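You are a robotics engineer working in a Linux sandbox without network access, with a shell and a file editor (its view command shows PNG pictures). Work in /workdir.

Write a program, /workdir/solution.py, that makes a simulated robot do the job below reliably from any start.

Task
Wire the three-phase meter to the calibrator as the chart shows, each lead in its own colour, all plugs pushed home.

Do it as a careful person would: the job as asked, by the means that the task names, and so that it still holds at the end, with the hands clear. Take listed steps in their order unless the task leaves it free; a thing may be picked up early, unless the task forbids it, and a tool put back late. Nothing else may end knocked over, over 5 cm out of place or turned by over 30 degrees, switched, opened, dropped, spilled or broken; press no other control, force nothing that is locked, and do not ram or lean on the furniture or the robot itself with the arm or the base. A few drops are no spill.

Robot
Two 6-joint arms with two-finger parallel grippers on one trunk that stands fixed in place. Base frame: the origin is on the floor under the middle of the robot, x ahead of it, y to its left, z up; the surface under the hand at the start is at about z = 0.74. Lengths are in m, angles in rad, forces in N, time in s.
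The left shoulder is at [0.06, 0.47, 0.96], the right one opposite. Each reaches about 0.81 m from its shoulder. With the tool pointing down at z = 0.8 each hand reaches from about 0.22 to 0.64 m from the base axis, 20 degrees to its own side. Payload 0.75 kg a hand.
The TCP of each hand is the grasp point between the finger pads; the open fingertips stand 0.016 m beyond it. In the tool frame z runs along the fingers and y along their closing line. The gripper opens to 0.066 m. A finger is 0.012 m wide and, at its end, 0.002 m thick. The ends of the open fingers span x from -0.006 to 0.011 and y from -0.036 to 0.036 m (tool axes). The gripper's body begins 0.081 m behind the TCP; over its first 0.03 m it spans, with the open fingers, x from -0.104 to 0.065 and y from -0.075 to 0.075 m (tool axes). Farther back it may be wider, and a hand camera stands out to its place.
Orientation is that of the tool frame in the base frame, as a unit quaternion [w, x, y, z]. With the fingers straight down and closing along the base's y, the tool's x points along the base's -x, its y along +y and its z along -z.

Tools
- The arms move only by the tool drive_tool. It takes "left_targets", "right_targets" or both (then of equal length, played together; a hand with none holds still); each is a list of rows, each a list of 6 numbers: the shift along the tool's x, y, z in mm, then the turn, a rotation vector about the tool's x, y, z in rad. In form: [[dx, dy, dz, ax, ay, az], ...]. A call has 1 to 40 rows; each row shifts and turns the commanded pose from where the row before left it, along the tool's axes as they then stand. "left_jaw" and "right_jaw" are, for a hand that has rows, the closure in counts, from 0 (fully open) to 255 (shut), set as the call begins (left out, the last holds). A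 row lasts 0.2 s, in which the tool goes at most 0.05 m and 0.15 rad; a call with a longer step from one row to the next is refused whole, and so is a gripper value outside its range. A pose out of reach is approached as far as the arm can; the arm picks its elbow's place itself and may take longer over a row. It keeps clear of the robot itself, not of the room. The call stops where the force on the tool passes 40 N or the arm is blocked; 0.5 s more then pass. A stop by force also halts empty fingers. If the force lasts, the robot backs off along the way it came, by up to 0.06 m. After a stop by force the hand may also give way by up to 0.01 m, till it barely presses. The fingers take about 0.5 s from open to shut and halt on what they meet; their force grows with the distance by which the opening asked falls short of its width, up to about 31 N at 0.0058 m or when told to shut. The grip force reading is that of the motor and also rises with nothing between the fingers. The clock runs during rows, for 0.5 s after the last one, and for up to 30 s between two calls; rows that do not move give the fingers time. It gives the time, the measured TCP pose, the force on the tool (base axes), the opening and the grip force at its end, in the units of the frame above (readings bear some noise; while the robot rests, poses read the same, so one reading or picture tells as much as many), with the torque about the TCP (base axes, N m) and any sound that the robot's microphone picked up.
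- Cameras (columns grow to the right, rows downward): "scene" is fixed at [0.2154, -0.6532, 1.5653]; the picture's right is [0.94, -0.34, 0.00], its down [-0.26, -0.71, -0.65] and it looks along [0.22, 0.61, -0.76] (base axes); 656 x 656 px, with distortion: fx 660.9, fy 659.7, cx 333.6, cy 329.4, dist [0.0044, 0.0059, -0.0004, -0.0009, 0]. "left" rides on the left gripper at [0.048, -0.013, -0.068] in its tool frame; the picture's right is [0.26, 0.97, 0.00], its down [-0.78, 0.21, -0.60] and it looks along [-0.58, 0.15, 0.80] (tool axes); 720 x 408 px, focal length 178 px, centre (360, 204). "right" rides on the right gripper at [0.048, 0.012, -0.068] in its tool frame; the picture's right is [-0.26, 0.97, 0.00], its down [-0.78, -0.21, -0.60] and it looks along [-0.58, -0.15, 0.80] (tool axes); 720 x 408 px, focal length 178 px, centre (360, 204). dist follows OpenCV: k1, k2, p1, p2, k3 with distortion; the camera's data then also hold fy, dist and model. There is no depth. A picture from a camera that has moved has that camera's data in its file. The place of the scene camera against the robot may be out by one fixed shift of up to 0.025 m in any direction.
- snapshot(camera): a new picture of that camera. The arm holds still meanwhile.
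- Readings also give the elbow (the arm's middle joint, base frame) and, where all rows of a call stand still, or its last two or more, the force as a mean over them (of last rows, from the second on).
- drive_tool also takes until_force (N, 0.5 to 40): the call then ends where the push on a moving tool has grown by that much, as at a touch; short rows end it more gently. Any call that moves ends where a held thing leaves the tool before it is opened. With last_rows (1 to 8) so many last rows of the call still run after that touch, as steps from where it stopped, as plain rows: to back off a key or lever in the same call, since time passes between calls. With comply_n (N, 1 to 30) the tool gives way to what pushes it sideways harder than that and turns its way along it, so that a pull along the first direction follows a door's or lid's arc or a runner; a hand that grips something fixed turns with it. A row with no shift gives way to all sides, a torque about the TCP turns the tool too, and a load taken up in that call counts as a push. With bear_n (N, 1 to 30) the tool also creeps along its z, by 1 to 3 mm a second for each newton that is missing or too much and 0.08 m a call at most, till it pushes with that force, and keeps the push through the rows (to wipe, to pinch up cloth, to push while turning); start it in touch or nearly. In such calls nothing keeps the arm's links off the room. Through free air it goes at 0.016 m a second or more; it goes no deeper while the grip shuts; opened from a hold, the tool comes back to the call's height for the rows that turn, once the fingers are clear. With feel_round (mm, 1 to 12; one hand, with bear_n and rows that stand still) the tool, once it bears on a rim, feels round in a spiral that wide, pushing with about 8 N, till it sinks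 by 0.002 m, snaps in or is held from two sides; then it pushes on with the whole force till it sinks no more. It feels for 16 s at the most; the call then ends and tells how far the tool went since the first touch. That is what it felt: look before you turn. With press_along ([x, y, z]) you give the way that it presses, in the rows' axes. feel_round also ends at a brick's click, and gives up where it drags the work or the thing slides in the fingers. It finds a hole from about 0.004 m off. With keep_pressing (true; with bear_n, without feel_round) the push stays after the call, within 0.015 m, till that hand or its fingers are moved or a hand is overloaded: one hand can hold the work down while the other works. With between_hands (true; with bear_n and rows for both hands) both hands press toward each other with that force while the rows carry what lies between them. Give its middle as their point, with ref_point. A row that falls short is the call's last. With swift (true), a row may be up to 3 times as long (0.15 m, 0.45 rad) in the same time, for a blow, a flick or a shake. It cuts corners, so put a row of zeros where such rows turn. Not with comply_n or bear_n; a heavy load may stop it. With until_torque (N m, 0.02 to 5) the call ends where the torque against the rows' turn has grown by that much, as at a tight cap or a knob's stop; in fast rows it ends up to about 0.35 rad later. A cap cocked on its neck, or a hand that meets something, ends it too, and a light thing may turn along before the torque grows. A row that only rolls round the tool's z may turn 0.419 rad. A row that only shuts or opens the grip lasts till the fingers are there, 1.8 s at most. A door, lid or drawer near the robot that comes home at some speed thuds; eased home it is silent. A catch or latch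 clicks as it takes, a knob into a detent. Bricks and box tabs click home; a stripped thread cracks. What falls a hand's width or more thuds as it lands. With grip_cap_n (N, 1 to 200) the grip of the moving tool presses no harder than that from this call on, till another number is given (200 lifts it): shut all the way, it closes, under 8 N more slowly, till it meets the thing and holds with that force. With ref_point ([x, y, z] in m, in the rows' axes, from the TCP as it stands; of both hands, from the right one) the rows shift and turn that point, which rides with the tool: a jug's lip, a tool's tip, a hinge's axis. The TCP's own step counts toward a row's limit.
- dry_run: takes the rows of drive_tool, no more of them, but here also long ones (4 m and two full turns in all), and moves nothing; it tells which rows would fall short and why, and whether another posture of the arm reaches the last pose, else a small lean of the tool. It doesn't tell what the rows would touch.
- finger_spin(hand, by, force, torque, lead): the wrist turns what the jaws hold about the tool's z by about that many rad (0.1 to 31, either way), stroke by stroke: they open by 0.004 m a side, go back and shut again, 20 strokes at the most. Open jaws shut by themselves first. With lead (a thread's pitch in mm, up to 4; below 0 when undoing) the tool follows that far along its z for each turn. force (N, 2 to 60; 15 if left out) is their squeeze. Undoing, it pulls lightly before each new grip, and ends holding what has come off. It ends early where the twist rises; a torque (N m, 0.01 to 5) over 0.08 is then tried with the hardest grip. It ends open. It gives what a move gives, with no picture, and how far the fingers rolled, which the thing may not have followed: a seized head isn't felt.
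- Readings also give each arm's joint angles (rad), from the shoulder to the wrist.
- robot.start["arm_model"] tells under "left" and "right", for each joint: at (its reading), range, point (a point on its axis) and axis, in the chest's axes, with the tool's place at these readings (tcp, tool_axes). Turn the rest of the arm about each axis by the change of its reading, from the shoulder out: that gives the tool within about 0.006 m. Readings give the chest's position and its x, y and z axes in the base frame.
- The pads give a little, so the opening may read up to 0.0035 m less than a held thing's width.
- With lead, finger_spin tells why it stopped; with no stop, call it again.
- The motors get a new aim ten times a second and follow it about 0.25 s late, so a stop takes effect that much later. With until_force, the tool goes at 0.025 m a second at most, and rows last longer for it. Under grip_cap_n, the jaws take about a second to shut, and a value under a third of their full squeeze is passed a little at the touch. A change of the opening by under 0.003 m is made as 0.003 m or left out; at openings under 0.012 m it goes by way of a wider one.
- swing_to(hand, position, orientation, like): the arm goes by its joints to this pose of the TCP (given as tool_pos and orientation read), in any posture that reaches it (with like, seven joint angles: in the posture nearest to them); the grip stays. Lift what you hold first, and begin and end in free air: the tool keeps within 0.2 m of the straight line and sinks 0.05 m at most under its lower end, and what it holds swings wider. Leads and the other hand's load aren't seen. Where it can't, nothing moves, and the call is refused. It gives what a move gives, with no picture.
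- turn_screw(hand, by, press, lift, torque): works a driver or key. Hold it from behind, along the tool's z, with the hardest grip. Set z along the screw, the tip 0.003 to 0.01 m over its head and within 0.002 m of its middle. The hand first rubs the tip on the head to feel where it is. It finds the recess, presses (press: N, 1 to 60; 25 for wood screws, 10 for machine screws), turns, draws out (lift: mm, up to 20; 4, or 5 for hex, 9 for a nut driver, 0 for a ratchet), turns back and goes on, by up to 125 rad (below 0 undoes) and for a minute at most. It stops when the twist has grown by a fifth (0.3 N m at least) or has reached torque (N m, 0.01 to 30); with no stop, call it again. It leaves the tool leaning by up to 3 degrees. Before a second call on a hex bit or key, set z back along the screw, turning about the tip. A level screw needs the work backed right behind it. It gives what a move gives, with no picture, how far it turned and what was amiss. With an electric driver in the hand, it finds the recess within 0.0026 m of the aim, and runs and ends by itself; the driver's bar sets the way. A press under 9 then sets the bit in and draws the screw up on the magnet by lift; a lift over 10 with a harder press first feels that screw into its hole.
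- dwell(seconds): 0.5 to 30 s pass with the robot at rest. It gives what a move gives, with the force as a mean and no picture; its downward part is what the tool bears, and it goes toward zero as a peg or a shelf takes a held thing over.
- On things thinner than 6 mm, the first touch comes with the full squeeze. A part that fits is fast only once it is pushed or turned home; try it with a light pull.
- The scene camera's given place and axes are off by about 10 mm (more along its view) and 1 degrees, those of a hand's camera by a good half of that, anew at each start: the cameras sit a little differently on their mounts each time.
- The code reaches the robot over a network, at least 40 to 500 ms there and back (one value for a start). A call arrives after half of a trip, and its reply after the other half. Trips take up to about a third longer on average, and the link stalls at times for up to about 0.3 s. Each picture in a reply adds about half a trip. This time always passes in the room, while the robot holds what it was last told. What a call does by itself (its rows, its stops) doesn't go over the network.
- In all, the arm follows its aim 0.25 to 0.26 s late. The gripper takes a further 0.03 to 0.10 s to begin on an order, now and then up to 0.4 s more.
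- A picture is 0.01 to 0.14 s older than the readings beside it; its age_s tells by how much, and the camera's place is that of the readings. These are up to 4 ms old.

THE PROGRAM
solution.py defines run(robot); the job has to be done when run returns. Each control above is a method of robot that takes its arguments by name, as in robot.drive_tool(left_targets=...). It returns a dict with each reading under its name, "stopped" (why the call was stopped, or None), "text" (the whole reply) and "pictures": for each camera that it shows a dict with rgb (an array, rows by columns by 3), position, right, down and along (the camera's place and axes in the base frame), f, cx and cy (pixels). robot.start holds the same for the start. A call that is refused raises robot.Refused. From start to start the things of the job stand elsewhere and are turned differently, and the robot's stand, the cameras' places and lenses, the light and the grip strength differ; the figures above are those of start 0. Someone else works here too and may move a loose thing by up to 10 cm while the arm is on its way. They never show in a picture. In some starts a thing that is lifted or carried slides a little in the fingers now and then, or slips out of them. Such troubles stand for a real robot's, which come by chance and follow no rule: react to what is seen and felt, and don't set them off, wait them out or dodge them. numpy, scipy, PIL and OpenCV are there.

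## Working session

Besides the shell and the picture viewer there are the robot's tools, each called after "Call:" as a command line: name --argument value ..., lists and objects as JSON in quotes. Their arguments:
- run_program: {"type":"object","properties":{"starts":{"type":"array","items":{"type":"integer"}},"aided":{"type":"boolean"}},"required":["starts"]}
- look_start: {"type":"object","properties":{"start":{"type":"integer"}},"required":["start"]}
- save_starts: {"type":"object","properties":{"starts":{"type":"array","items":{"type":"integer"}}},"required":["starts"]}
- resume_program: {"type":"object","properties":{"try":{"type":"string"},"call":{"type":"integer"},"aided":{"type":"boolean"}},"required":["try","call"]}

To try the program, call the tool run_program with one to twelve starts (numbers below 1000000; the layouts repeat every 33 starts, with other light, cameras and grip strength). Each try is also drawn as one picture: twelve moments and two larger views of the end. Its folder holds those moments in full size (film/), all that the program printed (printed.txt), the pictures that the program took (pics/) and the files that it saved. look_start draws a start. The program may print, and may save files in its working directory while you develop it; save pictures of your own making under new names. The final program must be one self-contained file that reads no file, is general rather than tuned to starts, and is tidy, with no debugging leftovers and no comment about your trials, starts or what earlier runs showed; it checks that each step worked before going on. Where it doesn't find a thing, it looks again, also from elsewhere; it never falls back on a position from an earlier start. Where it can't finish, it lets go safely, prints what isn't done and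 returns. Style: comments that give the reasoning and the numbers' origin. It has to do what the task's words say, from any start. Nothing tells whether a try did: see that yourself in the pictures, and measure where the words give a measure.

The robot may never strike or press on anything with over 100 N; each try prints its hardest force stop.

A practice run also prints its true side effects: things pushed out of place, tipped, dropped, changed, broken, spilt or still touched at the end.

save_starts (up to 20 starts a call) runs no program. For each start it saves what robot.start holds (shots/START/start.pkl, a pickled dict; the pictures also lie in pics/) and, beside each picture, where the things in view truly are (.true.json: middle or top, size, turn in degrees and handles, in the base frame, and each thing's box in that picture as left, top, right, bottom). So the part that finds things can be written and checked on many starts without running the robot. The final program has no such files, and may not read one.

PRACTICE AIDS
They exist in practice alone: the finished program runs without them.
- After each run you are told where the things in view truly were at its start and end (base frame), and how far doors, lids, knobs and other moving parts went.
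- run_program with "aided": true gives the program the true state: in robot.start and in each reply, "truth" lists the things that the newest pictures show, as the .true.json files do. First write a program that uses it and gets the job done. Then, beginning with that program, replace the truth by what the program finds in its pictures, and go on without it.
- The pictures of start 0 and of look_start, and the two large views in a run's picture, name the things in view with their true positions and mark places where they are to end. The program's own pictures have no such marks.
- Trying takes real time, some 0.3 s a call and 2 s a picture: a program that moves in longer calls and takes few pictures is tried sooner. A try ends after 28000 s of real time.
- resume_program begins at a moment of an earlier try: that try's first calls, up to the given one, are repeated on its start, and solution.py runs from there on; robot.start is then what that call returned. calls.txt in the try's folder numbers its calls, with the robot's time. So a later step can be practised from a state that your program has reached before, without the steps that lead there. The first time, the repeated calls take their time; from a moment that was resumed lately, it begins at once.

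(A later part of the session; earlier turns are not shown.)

```bash
cd /workdir && cat src/40_rings* src/50_chart* src/60_plugs*
```

```text
# ---------------------------------------------------------------- the sockets
# A unit's frame: origin amid its socket row, x into the unit, y to the left, z up.
# Sizes as measured on the units.

PITCH, RING, HOLE = 32 * MM, 8.8 * MM, 2.3 * MM
SOCKETS = np.array([[0, (2.5 - k) * PITCH, 0] for k in range(6)])
SOCKET_HEIGHT = 36 * MM         # over the mat
TABLE = 0.74                    # roughly, as the robot's description gives it
CALIBRATOR, METER = 0, 1
CASES = [box((0, 110), (-102, 102), (-36, top)) for top in (54, 35)]


def find_rows(shot):
    """Rows of six socket rings in a picture: (whether the panel is light, their pixels)."""
    # Seen by a level camera that looks along x, rings on an upright panel are circles.
    focal = 200.0
    y, z = np.meshgrid(np.arange(420, -420, -1) / focal, np.arange(20, -230, -1) / focal)
    uv = shot.pixels(shot.camera[:3, 3] + np.stack([np.ones_like(y), y, z], -1))
    level = sample(shot.rgb, uv)
    radii = 5 * 1.12 ** np.arange(9)
    scores = roundness(level, shot.inside(uv), [((r, 0.65), (r * HOLE / RING, 0.35)) for r in radii])
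    score, size = np.max(scores, 0), radii[np.argmax(scores, 0)]
    rows, cols = np.nonzero((score > 0.25) & (score == cv2.dilate(score, np.ones((11, 11)))))
    spots, sizes = np.c_[cols, rows].astype(float), size[rows, cols]
    found = []
    for a, b in itertools.permutations(range(len(spots)), 2):
        step = spots[b] - spots[a]
        if abs(step[1]) > 0.25 * step[0] or not 0.7 < step[0] / sizes[a] * RING / PITCH < 1.4:
            continue
        row = [a, b]
        while len(row) < 6:
            step = spots[row[-1]] - spots[row[-2]]
            miss = np.linalg.norm((spots - spots[row[-1]] - step) * [1, 1.5], axis=1)
            if miss.min() > 0.14 * step[0]:
                break
            row.append(int(np.argmin(miss)))
        if len(row) == 6:
            between = sample(level, (spots[row[1:]] + spots[row[:-1]]) / 2).mean()
            ring = sample(level, spots[row] + sizes[row, None] * [0, 0.65]).mean()
            found.append((score[rows[row], cols[row]].mean(), between > ring, uv[rows[row], cols[row]]))
    return [(bool(light), uv) for _, light, uv in sorted(found, key=lambda row: -row[0])]


def measure_ring(shot, socket, reach):
    """The pixel of a socket's middle, sought within reach of its frame, and how clear it is.

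    The panel is redrawn as seen from the front. Round the true middle the colours fall into
    concentric zones, so the share of their variance that such zones explain peaks there."""
    cell = 0.5 * MM
    half, span = 23, int(reach / cell) + 1
    y, z = np.meshgrid(*[np.arange(half + span, -half - span - 1, -1) * cell] * 2)
    points = apply(socket, np.stack([0 * y, y, z], -1))
    seen = shot.visible(points, 0.7 * MM).astype(np.float32)
    if seen.sum() < 300:
        return None, 0.0
    patch = sample(shot.rgb, shot.pixels(points))
    patch = (patch - patch[seen > 0].mean(0)) * seen[..., None]
    r = np.hypot(*np.mgrid[-half:half + 1, -half:half + 1]) * cell
    bounds = [-MM, HOLE - 0.5 * MM, HOLE + 0.3 * MM, 3.6 * MM, RING - 1.3 * MM, RING - 0.4 * MM,
              RING + 0.4 * MM, RING + 1.2 * MM, RING + 2.4 * MM]
    discs = [np.clip((b - r) / cell + 0.5, 0, 1).astype(np.float32) for b in bounds]

    def sums(image, kernel):
        return cv2.filter2D(image, -1, kernel)[half:-half, half:-half]

    count, explained = sums(seen, discs[-1]) + 1e-3, 0
    for inner, outer in zip(discs, discs[1:]):
        explained = explained + (sums(patch, outer - inner) ** 2).sum(2) / (sums(seen, outer - inner) + 1)
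    mean = (sums(patch, discs[-1]) ** 2).sum(2) / count
    share = (explained - mean) / (sums((patch ** 2).sum(2), discs[-1]) - mean + 30 * count)
    share *= count > 0.6 * discs[-1].sum()
    best = peak(share)
    if best is None or count[tuple(best.round().astype(int))] < 0.66 * discs[-1].sum():
        return None, 0.0
    dz, dy = (span - best) * cell
    return shot.pixels(apply(socket, [0, dy, dz])), float(share.max())


class Bench:
    """Where the two units stand. Their socket rings also serve to calibrate the arms: the
    readings are up to 25 mm off, but by the same joint and camera errors all through the job."""

    def __init__(self):
        self.places = {}        # unit: x, y, z, heading
        self.rings = {}         # shot: units, socket numbers and pixels of the rings in it
        self.fingers = {}       # arm: what find_fingers gave
        self.middle = None      # a frame on the mat, between the two panels as they first stood

    def unit(self, unit, place=None):
        place = self.places[unit] if place is None else place
        return frame(place[:3], turn([0, 0, place[3]]))

    def socket(self, unit, number):
        return self.unit(unit) @ frame(SOCKETS[number])

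    @property
    def mat(self):
        return self.middle[2, 3]

    def cases(self):
        return [apply(self.unit(unit), CASES[unit]) for unit in self.places]

    def in_sight(self, shot, points, margin):
        seen = shot.visible(points, margin)
        for case in self.cases():
            seen &= ~crosses(faces(case) - [0, 0, 0, margin], shot.camera[:3, 3], points)
        return seen

    def rows_in(self, shot):
        """For each unit that shows all six rings in a picture, its place and their pixels."""
        found = {}
        for light, uv in find_rows(shot):
            guess = np.r_[shot.camera[:3, 3] + 0.2 * shot.rays(uv.mean(0)), 0]

            def misfit(d):
                return (shot.pixels(apply(self.unit(None, guess + d), SOCKETS)) - uv).ravel()

            d = solve(misfit, [0.2, 0.2, 0.2, 0.3], doubt=30)
            # The chart's dots form rows too, but higher up and about twice as far apart.
            if abs(guess[2] + d[2] - TABLE - SOCKET_HEIGHT) < 45 * MM and np.abs(misfit(d)).max() < 5:
                found.setdefault(CALIBRATOR if light else METER, (guess + d, uv))
        return found

    def discover(self, shot):
        """Takes note of the socket rows in a picture; tells whether there were any."""
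        found = self.rows_in(shot)
        for unit, (place, _) in found.items():
            self.places.setdefault(unit, place)
        if found:
            self.rings[shot] = (np.repeat(list(found), 6), np.tile(range(6), len(found)),
                                np.vstack([uv for _, uv in found.values()]))
        return bool(found)

    def rings_in(self, shot, reach):
        """Units, socket numbers and pixels of the rings within reach of where they should show."""
        found = []
        for unit, number in itertools.product(self.places, range(6)):
            socket = self.socket(unit, number)
            eye = apply(inverse(socket), shot.camera[:3, 3])
            # A ring that is far off or seen at a glancing angle is under three pixels wide.
            if -eye[0] / (eye @ eye) * shot.f * RING > 3 and shot.visible(socket[None, :3, 3] - [MM, 0, 0])[0]:
                uv, clear = measure_ring(shot, socket, reach)
                if clear > 0.55:
                    found.append((unit, number, uv))
        return tuple(np.array(column) for column in zip(*found))

    def measure(self, shot, reach):
        """Takes note of a picture's rings for the next adjustment."""
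        self.rings[shot] = self.rings_in(shot, reach)
        if not self.rings[shot]:
            del self.rings[shot]

    def track(self, shot, unit):
        """Follows a unit that has slid a little, by its free rings."""
        rings = [(number, uv) for seen, number, uv in zip(*self.rings_in(shot, 8 * MM)) if seen == unit]
        if not rings:
            return
        numbers, uv = (np.array(column) for column in zip(*rings))

        def misfit(d):
            return shot.pixels(apply(self.unit(unit, self.places[unit] + d), SOCKETS[numbers])) - uv

        d = solve(lambda d: misfit(d).ravel() / 0.4, [2 * MM, 2 * MM, 0.05 * MM, 0.015])
        note("track", unit, numbers, d * 1000, np.abs(misfit(d)).max(1))
        if (np.abs(misfit(d)).max(1) < 1).mean() > 0.5:
            self.places[unit] = self.places[unit] + d

    def adjust(self):
        """Fits the arms' errors and the units' places to all rings and fingertips seen."""
        arms, units = list(self.fingers), list(self.places)
        size = len(Arm.SPREAD)

        def unpack(x):
            errors = dict(zip(arms, x[:size * len(arms)].reshape(-1, size)))
            return errors, {u: self.places[u] + d for u, d in zip(units, x[size * len(arms):].reshape(-1, 4))}

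        def ring_misfits(errors, places):
            points = np.zeros((2, 6, 3))
            for unit in units:
                points[unit] = apply(self.unit(unit, places[unit]), SOCKETS)
            mounts = {arm: arm.mount(errors[arm]) for arm in arms}
            return [(shot.pixels(points[unit, number], shot.arm.pose(shot.joints, errors[shot.arm])
                                 @ mounts[shot.arm]) - uv).ravel()
                    for shot, (unit, number, uv) in self.rings.items()]

        def misfit(x):
            errors, places = unpack(x)
            # Rings are good to 0.3 px; the fingers' edge points share the errors of their model.
            return np.concatenate([r / 0.3 for r in ring_misfits(errors, places)]
                                  + [self.fingers[arm](arm.mount(errors[arm])) / 1.0 for arm in arms])

        x = np.r_[np.ravel([arm.errors for arm in arms]), np.zeros(4 * len(units))]
        spread = np.r_[np.tile(Arm.SPREAD, len(arms)), np.tile([0.1, 0.1, 0.1, 0.3], len(units))]
        errors, self.places = unpack(solve(misfit, spread, x, rounds=12))
        self.middle = self.unit(None, np.mean(list(self.places.values()), 0) - [0, 0, SOCKET_HEIGHT, 0])
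        for arm in arms:
            arm.errors = errors[arm]
        for shot in self.rings:
            shot.locate()
        return dict(zip(self.rings, ring_misfits(errors, self.places)))


# ------------------------------------------------------- colours and the chart

HUES = ("red", "yellow", "green", "blue")
COLOURS = HUES + ("white", "black")


def paint(rgb, grey, colour):
    """How much of a lead's colour a pixel has: about 0 for the grey given, 1 for the lead.

    Hues go by saturation (0.4 to 0.6 on the leads), which shade leaves alone. White and black
    go by brightness: they are about twice and half as bright as the mat."""
    r, g, b = np.moveaxis((rgb + 8) / (grey + 8), -1, 0).astype(np.float32)
    high, low = np.maximum(np.maximum(r, g), b), np.minimum(np.minimum(r, g), b)
    if colour == "white":
        return np.clip(np.log(low) / 0.6, -1, 1.2)
    if colour == "black":
        return np.clip(-np.log(high) / 0.6, -0.5, 2)
    lead, usual = {"red": (r - g - np.abs(g - b) / 2, 0.6), "yellow": (np.minimum(r, g) - b, 0.6),
                   "green": (g - np.maximum(r, b), 0.45), "blue": (b - np.maximum(r, g), 0.4)}[colour]
    return np.clip(lead / (high + 0.1) / usual, 0, 1.3)


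def name_colour(rgb, paper):
    hue = max(HUES, key=lambda colour: paint(rgb, paper, colour))
    if paint(rgb, paper, hue) > 0.4:
        return hue
    return "black" if paint(rgb, paper, "black") > 1 else "white"


def read_chart(shot, bench):
    """For each colour, its socket on the calibrator and on the meter; None if that isn't clear.

    The chart draws each lead as a line in its colour, from a dot in the upper row (the
    calibrator's sockets) to one in the lower row (the meter's). It leans back by 30 degrees
    behind the units, with dots of 9 mm radius 64 mm apart; the search leaves room round that."""
    board = bench.middle @ frame((0.125, 0, 0), turn([0, np.radians(30), 0]))
    y, z = np.meshgrid(np.arange(300, -300, -1) * MM, np.arange(300, 30, -1) * MM)
    points = apply(board, np.stack([0 * y, y, z], -1))
    image, seen = sample(shot.rgb, shot.pixels(points)), bench.in_sight(shot, points, 0.0)
    dots = roundness(image, seen, [((radius, 1),) for radius in (7.5, 8.5, 9.5)]).max(0)
    near = np.clip(cv2.dilate(dots, np.ones((5, 5))), 0, 0.6)
    pitches = np.arange(52, 76, 0.5)
    scores = np.array([sum(np.roll(near, -round(k * pitch), 1) for k in range(6)) for pitch in pitches])
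    rows = []
    for _ in range(2):
        p, i, j = np.unravel_index(np.argmax(scores), scores.shape)
        columns = (j + np.arange(6) * pitches[p]).round().astype(int)
        if scores[p, i, j] < 6 * 0.4 or columns[-1] >= image.shape[1] or not seen[i, columns].all():
            return None
        paper = np.median(image[i, columns[0]:columns[-1]], 0)
        spots = cv2.blur(image, (5, 5))[i, columns]
        rows.append((i, [name_colour(spot, paper) for spot in spots]))
        scores[:, max(i - 40, 0):i + 40] = 0
    (_, upper), (_, lower) = sorted(rows)
    if not set(upper) == set(lower) == set(COLOURS):
        return None
    return {colour: (upper.index(colour), lower.index(colour)) for colour in upper}


# ------------------------------------------------------------------ the plugs
# A plug's frame: origin amid its body, x toward the pin. Sizes as measured on the plugs.

THICK, FRONT, TIP, TAIL = 13 * MM, 14.5 * MM, 30 * MM, -27 * MM


def prism(x0, x1, half, radius):
    """A length of square section with rounded corners (round if radius is half); mm."""
    section = [(np.sign(c) * (half - radius) + radius * c, np.sign(s) * (half - radius) + radius * s)
               for a in np.radians(np.arange(11.25, 360, 22.5)) for c, s in [(np.cos(a), np.sin(a))]]
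    return MM * np.array([(x, y, z) for x in (x0, x1) for y, z in section])


# The body, the three steps of the boot and the first bit of cable; the bare pin has no colour.
PLUG = [prism(-14.4, 14.4, 6.35, 3), prism(-19.1, -14.4, 4, 4), prism(-23.5, -19.1, 3.6, 3.6),
        prism(-26.8, -23.5, 3, 3), prism(-35, -26.8, 1.9, 1.9)]
# By how many pixels a plug's colour bleeds over its edge.
BLEED = {"red": 0.5, "yellow": 1.0, "green": 0.5, "blue": 0.7, "white": 0.4, "black": -0.1}
# How far off a plug that lies flat may be from where it was found: shifts, then turns.
FLAT = [3 * MM, 3 * MM, 0.7 * MM, 0.05, 0.04, 0.15]
# How far the table's top reaches, from the middle between the panels: x, then y.
MAT = ((-0.255, 0.18), (-0.42, 0.42))


class Sight:
    """One picture, searched for the plugs of one colour."""

    def __init__(self, shot, bench, colour):
        self.shot, self.bench, self.colour = shot, bench, colour
        eye = shot.camera[:3, 3]
        rays = shot.rays(np.mgrid[4:shot.rgb.shape[1]:8, 4:shot.rgb.shape[0]:8].reshape(2, -1).T)
        ground = eye + rays * (eye[2] - bench.mat) / np.maximum(-rays[:, 2:], 1e-3)
        x, y, _ = apply(inverse(bench.middle), ground).T
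        on_mat = (x > -0.22) & (x < 0.07) & (np.abs(y) < 0.4) & bench.in_sight(shot, ground, 2 * MM)
        if on_mat.sum() < 20:
            raise Trouble("the picture shows no mat")
        self.grey = np.median(sample(shot.rgb, shot.pixels(ground[on_mat])), 0)
        self.paint, self.blurred = paint(shot.rgb, self.grey, colour), {}

    def outline(self, pose, spacing):
        """The visible outline of a plug: points in its own frame, normals in the picture, and
        the share of the whole outline that they make up."""
        shot = self.shot
        if apply(inverse(shot.camera), pose[:3, 3])[2] < 40 * MM or not shot.inside(shot.pixels(pose[:3, 3])):
            return np.zeros((0, 3)), np.zeros((0, 2)), 0.0
        points, normal, _ = shot.outline([apply(pose, solid) for solid in PLUG], spacing)
        local = apply(inverse(pose), points)
        real = local[:, 0] > -34 * MM       # the cable goes on
        keep = real & shot.visible(points, 0.5 * MM)
        if self.colour == "black":          # no contrast against a finger
            keep &= shot.visible(shot.camera[:3, 3] + 0.3 * shot.rays(shot.pixels(points) + 3 * normal))
        return local[keep], normal[keep], keep.sum() / max(real.sum(), 1)

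    def scale(self, pose):
        """Pixels to a millimetre at a plug."""
        return self.shot.f * MM / max(apply(inverse(self.shot.camera), pose[:3, 3])[2], 0.03)

    def contrast(self, pose, shifts):
        """For each shift of a pose, how much the colour falls off across the plug's outline."""
        scale = self.scale(pose)
        blur = max(round(3 * 0.7 * scale) / 3, 0.5)
        if blur not in self.blurred:
            self.blurred[blur] = cv2.GaussianBlur(self.paint, (0, 0), blur)
        local, normal, _ = self.outline(pose, max(2 * scale, 1.5))
        if len(local) < 9:
            return np.zeros(len(shifts))
        uv = self.shot.pixels(apply(pose, local + shifts[:, None]))
        inside, outside = (sample(self.blurred[blur], uv + way * max(1.5 * scale, 1.2) * normal) for way in (-1, 1))
        return (inside - outside).clip(-1, 0.6).mean(1)

    def edges(self, pose, reach):
        """Finds edges within reach (mm) of a plug's outline. Returns a function of the pose that
        gives each one's misfit in units of its noise, and which of them are clear; None if too
        little of the plug is in view."""
        local, normal, share = self.outline(pose, 2)
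        if share < 0.3 or len(local) < 12:
            return None
        scale, uv = self.scale(pose), self.shot.pixels(apply(pose, local))
        offset, rise = find_edges(-self.paint, uv, normal, max(round(2 * reach * scale) / 2, 1.5))
        edge = uv + (offset[:, None] - BLEED[self.colour]) * normal
        noise = max(0.5 * reach * scale, 0.6)
        return lambda pose: ((self.shot.pixels(apply(pose, local)) - edge) * normal).sum(1) / noise, rise > 0.15

    def filled(self, pose):
        """Whether a plug at this pose would be of the right colour all along."""
        core = apply(pose, box(range(-24, 13, 2), (-1.5, 0, 1.5), [0]))
        core = core[self.shot.visible(core, 0.5 * MM)]
        if len(core) < 9:
            return False
        rgb = sample(self.shot.rgb, self.shot.pixels(core))
        least = np.percentile(paint(rgb, self.grey, self.colour), 25)
        if self.colour == "black":      # a glint turns it grey, and other colours are dark in the shade
            return least > 0.15 and all(np.median(paint(rgb, self.grey, hue)) < 0.5 for hue in HUES)
        return least > 0.35

    def ground_plan(self, height):
        """The picture redrawn from above at 1 mm a cell, for things at that height over the
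        mat: each cell's place, its pixel and whether it is in good view."""
        x, y = np.meshgrid(*(np.arange(a, b, MM) for a, b in MAT), indexing="ij")
        places = apply(self.bench.middle, np.stack([x, y, 0 * x + height], -1))
        some = places[::3, ::3]
        seen = self.bench.in_sight(self.shot, some, MM)
        seen &= np.linalg.norm(some - self.shot.camera[:3, 3], axis=-1) < 0.33     # a cable is 2 px wide
        return places, self.shot.pixels(places), seen.repeat(3, 0).repeat(3, 1)[:len(x), :x.shape[1]]

    def lying(self):
        """(agreement, pose) of what may be plugs that lie on the mat, clearest first."""
        places, uv, seen = self.ground_plan(THICK / 2)
        plan = sample(self.paint, uv)
        # A plug's body is what holds a disc of 9 mm, as no cable does, but none of 35 mm.
        small, large = (cv2.morphologyEx(plan, cv2.MORPH_OPEN, cv2.getStructuringElement(cv2.MORPH_ELLIPSE, (k, k)))
                        for k in (9, 35))
        blobs = cv2.GaussianBlur((small - large) * seen * (small > 0.35), (0, 0), 5)
        found = []
        for _ in range(40):         # shadows may well outdo a black plug here
            i, j = np.unravel_index(np.argmax(blobs), blobs.shape)
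            if blobs[i, j] < 0.15:
                break
            blobs[max(i - 16, 0):i + 17, max(j - 16, 0):j + 17] = 0
            poses = [frame(places[i, j], turn(a * UP)) for a in np.radians(range(0, 360, 10))]
            agree, pose = fit([self], search([self], poses, box(range(-14, 15, 2), np.arange(-6, 7, 1.5), [0])), FLAT)
            if agree > 0.4 and self.filled(pose) and all(apart(pose, other) > 10 * MM for _, other in found):
                found.append((agree, pose))
        return sorted(found, key=first, reverse=True)

    def clutter(self):
        """From above, at 1 mm a cell: 1 where something thin lies or the mat ends, nan where unseen."""
        _, uv, seen = self.ground_plan(2 * MM)
        plan = cv2.GaussianBlur(sample(self.shot.rgb, uv), (0, 0), 1).astype(np.uint8)
        bare = cv2.medianBlur(plan, 21).astype(np.float32)
        hue = bare / self.grey
        marked = (np.abs(plan / (bare + 1) - 1).max(2) > 0.15) | (hue.max(2) > 1.2 * hue.min(2))
        return np.where(seen, marked, np.nan).astype(np.float32)


def search(sights, poses, shifts):
    """Of these poses, each with all these shifts, the one with most contrast at its outline."""
    scores = np.array([sum(sight.contrast(pose, shifts) for sight in sights) for pose in poses])
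    i, j = np.unravel_index(np.argmax(scores), scores.shape)
    return poses[i] @ frame(shifts[j])


def fit(sights, pose, spread, resting=False):
    """The share of a plug's outline that agrees with the pictures, and its pose refined on their
    edges. spread is how far each of its shifts and turns may plausibly go.

    A plug that rests on the mat gets higher only by tipping over an end of its body. Its height
    then needs no parallax, so the pictures may differ by the 0.6 mm that the arm is unsure."""
    spread = np.r_[spread, [0.6 * MM] * 2 * (len(sights) - 1) * resting]

    def poses(d):
        shifts = np.zeros((len(sights), 3))
        if resting:
            shifts[1:, :2], shifts[:, 2] = d[6:].reshape(-1, 2), FRONT * abs(d[4])
        return [frame(shift) @ nudge(pose, d[:6]) for shift in shifts]

    def misfits(d):
        return [(view[0](T), view[1]) for view, T in zip(views, poses(d)) if view]

    d = np.zeros(len(spread))
    for reach in (2.0, 1.2, 0.8):
        views = [sight.edges(T, reach) for sight, T in zip(sights, poses(d))]
        if not any(views):
            return 0.0, pose
        d = solve(lambda d: np.concatenate([misfit[clear] for misfit, clear in misfits(d)]), spread, d, doubt=1.0)
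    return np.mean([np.mean(clear & (np.abs(misfit) < 1.45)) for misfit, clear in misfits(d)]), poses(d)[0]


def locate(sights, pose):
    """(agreement, pose) of a plug in several pictures, given a pose that suits the first.

    Mostly it rests on the mat. On other leads it lies 4 mm or more higher, at a slope or rolled,
    which the first picture hardly shows: such poses are tried along its line of sight."""
    eye, mat = sights[0].shot.camera[:3, 3], sights[0].bench.mat

    def at(height):
        return eye + (pose[:3, 3] - eye) * (eye[2] - mat - THICK / 2 - height) / (eye[2] - pose[2, 3])

    level = frame(at(0), turn(heading(pose) * UP))
    start = search(sights, [level], box(range(-3, 4), range(-2, 3), [0]))
    low = fit(sights, start, [3 * MM, 3 * MM, 0.15 * MM, 0.02, 0.06, 0.15], resting=True)
    across = np.cross(level[:3, 0], eye - level[:3, 3])
    across /= np.linalg.norm(across)
    poses = [frame(at(height * MM), turn(slope * across) @ level[:3, :3] @ turn([roll, 0, 0]))
             for height in range(0, 50, 3) for slope in np.radians(range(-30, 31, 10)) for roll in (0, np.pi / 4)]
    start = search(sights, poses, box((-3, -1.5, 0, 1.5, 3), (-1, 0, 1), [0]))
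    high = fit(sights, start, [3 * MM, 3 * MM, 3 * MM, 0.3, 0.15, 0.15])
    note("locate", low[0], low[1], high[0], high[1])
    margin = -0.04 if high[1][2, 3] > low[1][2, 3] + 3 * MM else 0.08
    return high if high[0] > low[0] + margin else low
```

```bash
cd /workdir && cat src/70_plan* && sed -n 1,330p src/80_job.py
```

```text
# ------------------------------------------------------- choosing how to hold

GAP = 23 * MM       # leaves 4 to 5 mm both to the plug and to neighbours 28 mm away
# Above the fingers: their rail, its motor and the camera, within the bounds given for the gripper.
HOUSING = [box((-35, 35), (-75, 75), (-81, -111)), box((-104, -35), (-35, 35), (-81, -140)),
           box((35, 65), (-30, 30), (-58, -90))]
SKIN = np.unique(np.vstack([np.linspace(a, b, 9) for solid in finger_solids(GAP) + HOUSING
                            for a, b in itertools.combinations(solid, 2)]).round(4), axis=0)
PLUG_BOX = box((TAIL / MM, FRONT / MM), (-6.5, 6.5), (-6.5, 6.5))
# What stands beyond the ends of the table isn't known, so the hands keep off a wall there.
WALLS = [box((-300, 300), (side * 422, side * 700), (0, 90)) for side in (1, -1)]
FLOOR = box((-400, 400), (-700, 700), (-50, 0))


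def clearance(hand, T, corners):
    """The distance from a hand to a box whose corners are given in the frame T."""
    points = apply(inverse(T) @ hand, SKIN)
    out = np.maximum(corners.min(0) - points, points - corners.max(0))
    return (np.linalg.norm(out.clip(0), axis=1) + out.max(1).clip(None, 0)).min()


def awkwardness(arm, hand, obstacles, spare=True):
    """What speaks against a pose, on a scale where 10 is fair; infinite if it is no good.
    An obstacle is a frame, a box in it, and the room that the hand had better and must leave it.
    A plan keeps a little to spare, as the grip turns out a millimetre or two different."""
    ease = arm.ease(hand)
    if ease < (0.04 if spare else 0.03):
        return np.inf
    cost = 0.3 * abs(np.degrees(np.arcsin(hand[2, 1]))) + 600 * max(0.065 - ease, 0)
    for T, corners, wanted, least in obstacles:
        if corners is not PLUG_BOX or apart(T, hand) < 0.13:
            room = clearance(hand, T, corners)
            cost += 2 * max(wanted - room, 0) / MM if room > least - (0 if spare else 1.5 * MM) else np.inf
    return cost


def hand_on(plug, tilt, roll, mat):
    """The hand round a plug on the mat: the fingertips 1.2 mm over the mat at their lowest,
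    and 2 mm behind the body's middle, which keeps them off the panel later."""
    axes = hand_at((0, 0, 0), tilt, np.degrees(heading(plug)), roll)[:3, :3]
    lowest = (np.vstack(finger_solids(GAP, [WEDGE])) @ axes[2]).min()
    floor = max(mat, plug[2, 3] - THICK / 2)
    pad = np.array([2.5 * MM, 0, 0])
    pad[2] = (lowest + THICK / 2 - 1.2 * MM - axes[2, 0] * pad[0]) / axes[2, 2]
    return frame(np.r_[apply(plug, [-2 * MM, 0, 0])[:2], floor + THICK / 2] - axes @ pad, axes)


def grip_of(hand, plug):
    """A plug's pose in the hand once the fingers have slid it to their middle and turned it flat
    between them. Rolled onto an edge by that, it stands higher."""
    sine = abs(hand[2, 1])
    local = inverse(hand) @ lifted(plug, THICK / 2 * (sine + np.sqrt(1 - sine ** 2) - 1))
    level = hand[:3, :3].T @ (hand[:3, 1] * [1, 1, 0])
    along = local[:3, 0] * [1, 0, 1] / np.hypot(local[0, 0], local[2, 0])
    return frame(local[:3, 3] - level * local[1, 3] / level[1], np.c_[along, [0, 1, 0], np.cross(along, [0, 1, 0])])


def best_hold(arm, grip, target, obstacles, spare=True):
    """(awkwardness, hand) that bring a held plug to target; it may roll about its own axis."""
    hands = [target @ frame(axes=turn([roll, 0, 0])) @ inverse(grip) for roll in np.radians(range(-24, 25, 6))]
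    return min(((awkwardness(arm, hand, obstacles, spare), hand) for hand in hands), key=first)


def best_grasp(arm, plug, target, obstacles, mat):
    """(awkwardness, hand) to take a plug up in such a way that it can be brought to target."""
    best = (np.inf, None)
    # In a narrow place one finger comes down nearer to the plug.
    asides = (0, -2.5, 2.5) if any(apart(T, plug) < 26 * MM for T, *_ in obstacles) else (0,)
    for tilt in (22, 30, 14, 4):    # at about 20 degrees the fingers' front is parallel to a panel
        hands = [(abs(aside), hand_on(plug @ frame((0, aside * MM, 0)), tilt, roll, mat))
                 for roll in range(-18, 19, 6) for aside in asides]
        cost, hand = min(((awkwardness(arm, hand, obstacles) + 2 * aside, hand) for aside, hand in hands),
                         key=first)
        cost += 0.4 * abs(tilt - 22)
        if cost < best[0] and target is not None:
            cost += best_hold(arm, grip_of(hand, plug), target, obstacles)[0]
        if cost < best[0]:
            best = (cost, hand)
    return best


def backed(hand, distance):
    """The hand drawn back along its fingers."""
    return hand @ frame((0, 0, -distance))


def lifted(hand, height):
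    return frame(height * UP) @ hand


# -------------------------------------------------------------------- the job

SLACK = 0.31        # how far apart the plugs of a 0.4 m lead can be before one drags the other
UNITS = {CALIBRATOR: "calibrator", METER: "meter"}


def drawn(hand, socket, distance, height=0.0):
    """The hand drawn straight out from a socket, and raised."""
    return frame(height * UP - distance * socket[:3, 0]) @ hand


def lookouts(arm):
    """Poses from which a hand's camera faces the middle of the table, past the fingers."""
    return [hand_at((x, arm.side * y, z), 50, arm.side * yaw) for x, y, z, yaw in (
        (0.41, 0.02, 0.87, 0), (0.39, 0.04, 0.9, -25), (0.39, 0.1, 0.9, 25), (0.36, 0, 0.92, 0), (0.42, 0.2, 0.88, 0))]


class Job:
    def __init__(self, robot):
        self.arms = [Arm(robot, name) for name in HANDS]
        self.bench = Bench()
        self.wiring = {}        # colour: its socket on each unit
        self.fitted = {}        # (colour, unit) of each plug in its socket: whether it is home
        self.heard = set()      # those of them that were heard to snap
        self.loose = {colour: [] for colour in COLOURS}     # plugs where they were last seen
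        self.mistaken = []      # (colour, pose) of what looked like a plug, but not from near
        self.order = []         # of the colours, to work in
        self.working = self.arms[0]
        self.held = None        # the colour of the plug that it holds,
        self.grip = None        # the plug's pose in the hand,
        self.errand = None      # and where it is bound, for choose_spot

    # ------------------------------------------------------------ getting about

    def park(self, arm):
        """Up and out to its own side, clear of the table and of the other arm."""
        now = arm.pose()
        arm.move(lifted(now, max(TABLE + 0.19 - now[2, 3], 0)), hand_at((0.33, 0.33 * arm.side, 1.02), 10))

    def other(self, arm):
        return self.arms[1 - self.arms.index(arm)]

    def use(self, arm):
        """One arm works at a time."""
        if self.working is not arm:
            self.park(self.working)
        self.working = arm

    def travel(self, arm, hand, gap=None):
        """Takes an empty hand over everything on the table (0.09 m high at most) to a pose."""
        self.use(arm)
        now, level = arm.pose(), self.bench.mat + 0.13
        arm.move(lifted(now, max(level - now[2, 3], 0)), lifted(hand, max(level - hand[2, 3], 0)), hand, gap=gap)

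    def carry(self, arm, hand):
        """Takes a plug to a pose in front of the units, low, so that its lead stays on the mat,
        yet over the plugs in their sockets."""
        x, z = min(place[0] for place in self.bench.places.values()) - 0.10, self.bench.mat + 0.08

        def in_front(pose):
            return frame((min(x - pose[0, 3], 0), 0, max(z - pose[2, 3], 0))) @ pose

        now = arm.pose()
        arm.move(lifted(now, in_front(now)[2, 3] - now[2, 3]), in_front(now), in_front(hand), hand, stride=18 * MM)

    def obstacles(self, but=None):
        """What the hand has to mind. A loose plug gives way to the slope of a finger, which is
        4 mm into it when the fingertip just passes it."""
        plugs = ([(self.home(*end), PLUG_BOX, 3 * MM, 0.5 * MM) for end in self.fitted]
                 + [(plug, PLUG_BOX, 3 * MM, -4 * MM) for plugs in self.loose.values() for plug in plugs])
        return ([(self.bench.unit(unit), CASES[unit], 8 * MM, 2 * MM) for unit in self.bench.places]
                + [(self.bench.middle, wall, 6 * MM, 1.5 * MM) for wall in WALLS]
                + [plug for plug in plugs if but is None or apart(plug[0], but) > 12 * MM])

    def home(self, colour, unit):
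        """The pose of a plug that is pushed home."""
        return self.bench.socket(unit, self.wiring[colour][unit]) @ frame((-FRONT, 0, 0))

    def span(self, colour):
        return apart(self.home(colour, CALIBRATOR), self.home(colour, METER))

    # ------------------------------------------------------------------ looking

    def calibrate(self, arm):
        """Finds the camera's place on the hand, the units, and the errors of the arm's readings."""
        bench, side = self.bench, arm.side
        self.use(arm)
        for attempt, place in enumerate([(0.40, 0.12, 0.88), (0.38, 0.04, 0.88), (0.40, 0.2, 0.88)]):
            arm.move(hand_at(np.multiply(place, (1, side, 1))), gap=40 * MM)
            shots = [arm.look()]
            arm.set_fingers(27 * MM)
            try:
                bench.fingers[arm] = find_fingers(arm, shots + [arm.look()])
                break
            except Trouble:
                if attempt == 2:
                    raise
        seen = False
        for hand in lookouts(arm):
            arm.move(hand, gap=OPEN)
            if bench.discover(arm.look()):
                seen = True
                bench.adjust()
            if seen and len(bench.places) == 2:
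                break
        else:
            raise Trouble(f"the {arm.name} camera doesn't find both rows of sockets")
        # Views that turn every joint a good deal: distance from the panels, y, height, tilt, yaw, roll.
        views = [(0.10, 0.10, 0.18, 45, -30, 0), (0.10, 0.0, 0.11, 30, 30, 0), (0.08, 0.05, 0.09, 25, 0, -25),
                 (0.08, 0.12, 0.09, 25, 0, 20), (0.055, 0.08, 0.09, 5, 0, 0), (0.065, 0.16, 0.08, 35, -40, 0),
                 (0.12, 0.03, 0.07, 30, -50, 0), (0.065, 0.04, 0.08, 25, 0, 0), (0.09, 0.22, 0.08, 25, -20, 0)]
        shots = []
        for back, y, z, tilt, yaw, roll in views:
            hand = hand_at((bench.middle[0, 3] - back, side * y, bench.mat + z), tilt, side * yaw, side * roll)
            if arm.ease(hand) > 0.02:
                arm.move(hand)
                shots.append(arm.look())
                bench.measure(shots[-1], 12 * MM if len(shots) < 5 else 6 * MM)
                bench.adjust()
        for shot in shots:
            shot.locate()
            bench.measure(shot, 3 * MM)
        misfit = np.concatenate([r for shot, r in bench.adjust().items() if shot.arm is arm])
        note("calibrated", arm.name, len(misfit) // 2, np.percentile(np.abs(misfit), [50, 90]), arm.errors * 1000)
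        if (np.abs(misfit) < 0.7).sum() < 40:
            raise Trouble(f"the {arm.name} camera's views of the sockets don't agree")

    def refind(self, unit):
        """Looks for a unit anew: while no lead holds it, someone may move it."""
        bench = self.bench
        for arm in sorted(self.arms, key=lambda arm: -arm.side * bench.places[unit][1]):
            for hand in lookouts(arm):
                self.travel(arm, hand, OPEN)
                shot = arm.look()
                if unit in (rows := bench.rows_in(shot)):
                    shift = (rows[unit][0] - bench.places[unit]) * [1, 1, 0, 1]
                    note("refind", unit, shift * 1000)
                    if np.abs(shift / [5 * MM, 5 * MM, 1, 0.05]).max() > 1:    # more than one picture errs
                        bench.places[unit] = bench.places[unit] + shift
                        bench.track(shot, unit)
                    return
        print(f"the {UNITS[unit]} doesn't show all its sockets")

    def learn_wiring(self):
        """Reads the chart till two views agree."""
        bench, readings = self.bench, []
        for arm in self.arms[::-1] if self.working is self.arms[1] else self.arms:
            for back, y, z, tilt in ((0.025, 0.02, 0.25, 60), (0.05, 0.0, 0.28, 62), (0.04, 0.07, 0.26, 55)):
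                self.travel(arm, hand_at((bench.middle[0, 3] - back, arm.side * y, bench.mat + z), tilt), OPEN)
                wiring = read_chart(arm.look(), bench)
                note("chart", wiring)
                if wiring and wiring in readings:
                    self.wiring = wiring
                    return
                readings.append(wiring)
        raise Trouble("the chart can't be read")

    def overlook(self, point, arm=None):
        """A picture of the mat round a point, from as near as a hand gets to being over it."""
        if arm is None:
            arm = self.working if abs(point[1]) < 0.06 else self.arms[int(point[1] < 0)]
        for short in np.arange(0, 0.3, 0.02):
            hand = hand_at((point[0] - 0.02 - short / 2, point[1] + np.sign(arm.side * 0.3 - point[1]) * short / 2,
                            self.bench.mat + 0.135), 0)
            if arm.ease(hand) > 0.04:
                break
        self.travel(arm, hand, OPEN)
        return arm.look()

    def screened(self, shot, but=None):
        """A picture, with what the held plug and those in their sockets hide left out."""
        plugs = [self.home(*end) for end in self.fitted if end != but]
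        if self.held:
            plugs.append(shot.hand @ self.grip)
        return shot.behind([apply(plug, np.vstack(PLUG[:4])) for plug in plugs])

    def sight(self, shot, colour, but=None):
        return Sight(self.screened(shot, but), self.bench, colour)

    def find(self, colour, count):
        """So many loose plugs of a colour, left to right, each with two pictures that show it.
        They are sought where they were last seen, then all over."""
        middle = self.bench.middle
        points = [plug[:3, 3] for plug in self.loose[colour]]
        sweep = [apply(middle, (x, y, 0)) for x in (-0.13, 0.03) for y in np.arange(-0.33, 0.34, 0.11)
                 if x < 0 or abs(y) > 0.25]
        sweep.sort(key=lambda point: min((np.linalg.norm(point - last) for last in points), default=point[1]))
        found, known = [], [self.home(*end) for end in self.fitted if end[0] == colour]
        for point in points + sweep:
            if any(np.linalg.norm((plug[:3, 3] - point)[:2]) < 15 * MM for plug, _ in found):
                continue
            sights = [self.sight(self.overlook(point), colour)]
            for clear, guess in sights[0].lying()[:4]:
                note("see", colour, clear, guess)
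                if any(apart(guess, other) < 15 * MM for other in known):
                    continue
                if len(sights) == 1 or np.linalg.norm((sights[1].shot.camera - guess)[:2, 3]) > 0.13:
                    sights = [sights[0], self.sight(self.second_look(sights[0].shot, guess), colour)]
                agree, plug = locate(sights, guess)
                doubtful = agree < 0.9 and any(c == colour and apart(plug, T) < 8 * MM for c, T in self.mistaken)
                if agree > 0.68 and not doubtful and all(apart(plug, other) > 11 * MM for other in known):
                    found.append((plug, sights))
                    known.append(plug)
                if len(found) == count:
                    found.sort(key=lambda entry: -entry[0][1, 3])
                    self.loose[colour] = [plug for plug, _ in found]
                    note("found", colour, *self.loose[colour])
                    return found
        raise Trouble(f"a {colour} plug isn't to be found")

    def second_look(self, shot, plug):
        """A picture of a plug from 5 cm or more beside the first, for its height."""
        arm = shot.arm if plug[1, 3] * shot.arm.side > -0.06 else self.other(shot.arm)
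        # Toward the middle of the room beside the units, where neither they nor the table's end interfere.
        way = np.sign(self.bench.middle[1, 3] + 0.31 * arm.side - plug[1, 3])
        point = plug[:3, 3] + [0, 0.06 * way, 0]
        if abs(point[1] - shot.hand[1, 3]) < 0.05:
            point[1] = shot.hand[1, 3] + 0.06 * way * (1 if abs(plug[1, 3]) < 0.1 else -1)
        return self.overlook(point, arm)

    def list_leads(self):
        """The colours in the order to work in. On each side the lead nearest the units goes
        first, so that none is drawn across another that still waits; of the two sides, the one
        whose lead has farther to span, while the mat is still clear."""
        middle = self.bench.middle
        shots = [self.overlook(apply(middle, (0.02, y, 0))) for y in (0.29, 0.35, -0.29, -0.35)]
        sides, order = ([], []), []
        for colour in COLOURS:
            plugs = self.loose[colour]
            for clear, plug in sorted((seen for shot in shots for seen in self.sight(shot, colour).lying()),
                                      key=first, reverse=True):
                if clear > 0.7 and len(plugs) < 2 and all(apart(plug, other) > 12 * MM for other in plugs):
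                    plugs.append(plug)
            y = np.mean([apply(inverse(middle), plug[:3, 3])[1] for plug in plugs] or [-1])
            sides[int(y < 0)].append((abs(y), colour))
        for side in sides:
            side.sort()
        while any(sides):
            order.append(max(filter(None, sides), key=lambda side: self.span(side[0][1])).pop(0)[1])
        return order

    def check_held(self, arm):
        if arm.gap < 3 * MM:
            colour, self.held = self.held, None
            self.loose[colour].append(arm.pose())
            raise Trouble(f"the {colour} plug has slipped out of the fingers")

    def check_grip(self, shot):
        """Updates the held plug's pose in the hand from a picture: it may have slid, tipped or fallen."""
        self.check_held(shot.arm)
        sights, expected = [Sight(shot, self.bench, self.held)], shot.hand @ self.grip

        def seek(most, step, shifts, spread):
            poses = [nudge(expected, [0, 0, 0, 0, pitch, 0]) for pitch in np.radians(range(-most, most + 1, step))]
            return fit(sights, search(sights, poses, shifts), spread)

        # One picture tells the height badly and the slope to 2 degrees, no better than they are
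        # known from the mat. So a new slope counts as far as it suits the picture better.
        level, plug = fit(sights, expected, [1.5 * MM, 0.2 * MM, 0.05 * MM, 0.01, 0.002, 0.005])
        agree, tipped = seek(16, 2, box(np.arange(-5, 5.1, 0.5), [0], [0]),
                             [1.5 * MM, 0.2 * MM, 0.3 * MM, 0.01, 0.05, 0.005])
        plug = between(plug, tipped, np.clip((agree - level + 0.05) / 0.3, 0, 1))
        note("in hand", self.held, inverse(expected) @ plug, level, agree, shot.gap)
        agree = max(agree, level)
        if agree < 0.6:     # it may be somewhere else altogether
            clearer, slid = seek(40, 4, box(range(-16, 17), [0], range(-8, 9)),
                                 [2 * MM, 0.3 * MM, 2 * MM, 0.02, 0.08, 0.01])
            note("in hand 2", self.held, inverse(expected) @ slid, clearer)
            plug = slid if clearer > agree + 0.3 else plug if agree > 0.35 else expected
        self.grip = inverse(shot.hand) @ plug

    def views(self, colour, unit):
        """Up to three pictures of a socket from over it, each with whether it shows its ring free.
        They keep the unit's place up to date, as it slides a little under the pushes."""
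        home = self.home(colour, unit)
        for arm in self.working, self.other(self.working):
            hand = best_grasp(arm, home, None, [], self.bench.mat)[1]
            if hand is not None:
                break
        else:
            raise Trouble(f"no hand gets at the {colour} socket of the {UNITS[unit]}")
        for back, height in ((20 * MM, 35 * MM), (35 * MM, 28 * MM), (5 * MM, 50 * MM)):
            view = drawn(backed(hand, height), home, back)
            if arm is self.working and apart(arm.pose(), view) < 0.08:
                arm.move(view, gap=OPEN, stride=15 * MM)
            else:
                self.travel(arm, view, OPEN)
            shot = arm.look()
            self.bench.track(self.screened(shot), unit)
            socket = self.bench.socket(unit, self.wiring[colour][unit])
            free = measure_ring(self.screened(shot, but=(colour, unit)), socket, 2 * MM)[1]
            note("ring", colour, unit, free)
            yield shot, free > 0.74     # a free ring scores 0.8 to 0.9, one round a plug up to 0.7

    def examine(self, colour, unit):
        """Looks at a plug in its socket; returns how far it stands out, None if that is unclear."""
        end, readings, empty = (colour, unit), [], 0
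        for shot, free in self.views(*end):
            home, sights = self.home(*end), [self.sight(shot, colour, but=end)]
            start = search(sights, [nudge(home, [0, 0, 0, roll, 0, 0]) for roll in (0, 0.4, -0.4)],
                           box(np.arange(-14, 3, 0.5), [0], [0]))
            agree, plug = fit(sights, start, [2 * MM, 0.3 * MM, 0.3 * MM, 0.2, 0.03, 0.03])
            note("examine", colour, unit, inverse(home) @ plug, agree, "empty", free)
            empty += free
            if agree > 0.55:
                readings.append(-(inverse(home) @ plug)[0, 3])
                if readings[0] < 2 * MM and not empty:
                    break
        if empty > max(len(readings), 1):
            del self.fitted[end]
            self.heard.discard(end)
            self.loose[colour].append(drawn(home, home, 70 * MM))
            raise Trouble(f"the {colour} plug isn't in its socket of the {UNITS[unit]}")
        return np.median(readings) if readings else None

    def judge(self, colour, unit):
        """Takes note of whether a plug is home. Short of its snap it stands out by 4 mm or more,
        which pictures tell to about 2 mm: so what has been heard settles the doubtful cases."""
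        out, heard = self.examine(colour, unit), (colour, unit) in self.heard
        limit = 1.5 * MM if not heard else 3 * MM if any(arm.popped for arm in self.arms) else 5 * MM
        self.fitted[colour, unit] = heard if out is None else bool(out < limit)
        note("judged", colour, unit, self.fitted[colour, unit], out)

    # ------------------------------------------------------------------ handling

    def close_on(self, arm, colour, plug, hand):
        """Lowers the hand the last 3 cm round a plug and shuts it."""
        # Short steps in one direction, since each tells where the joints come to rest.
```

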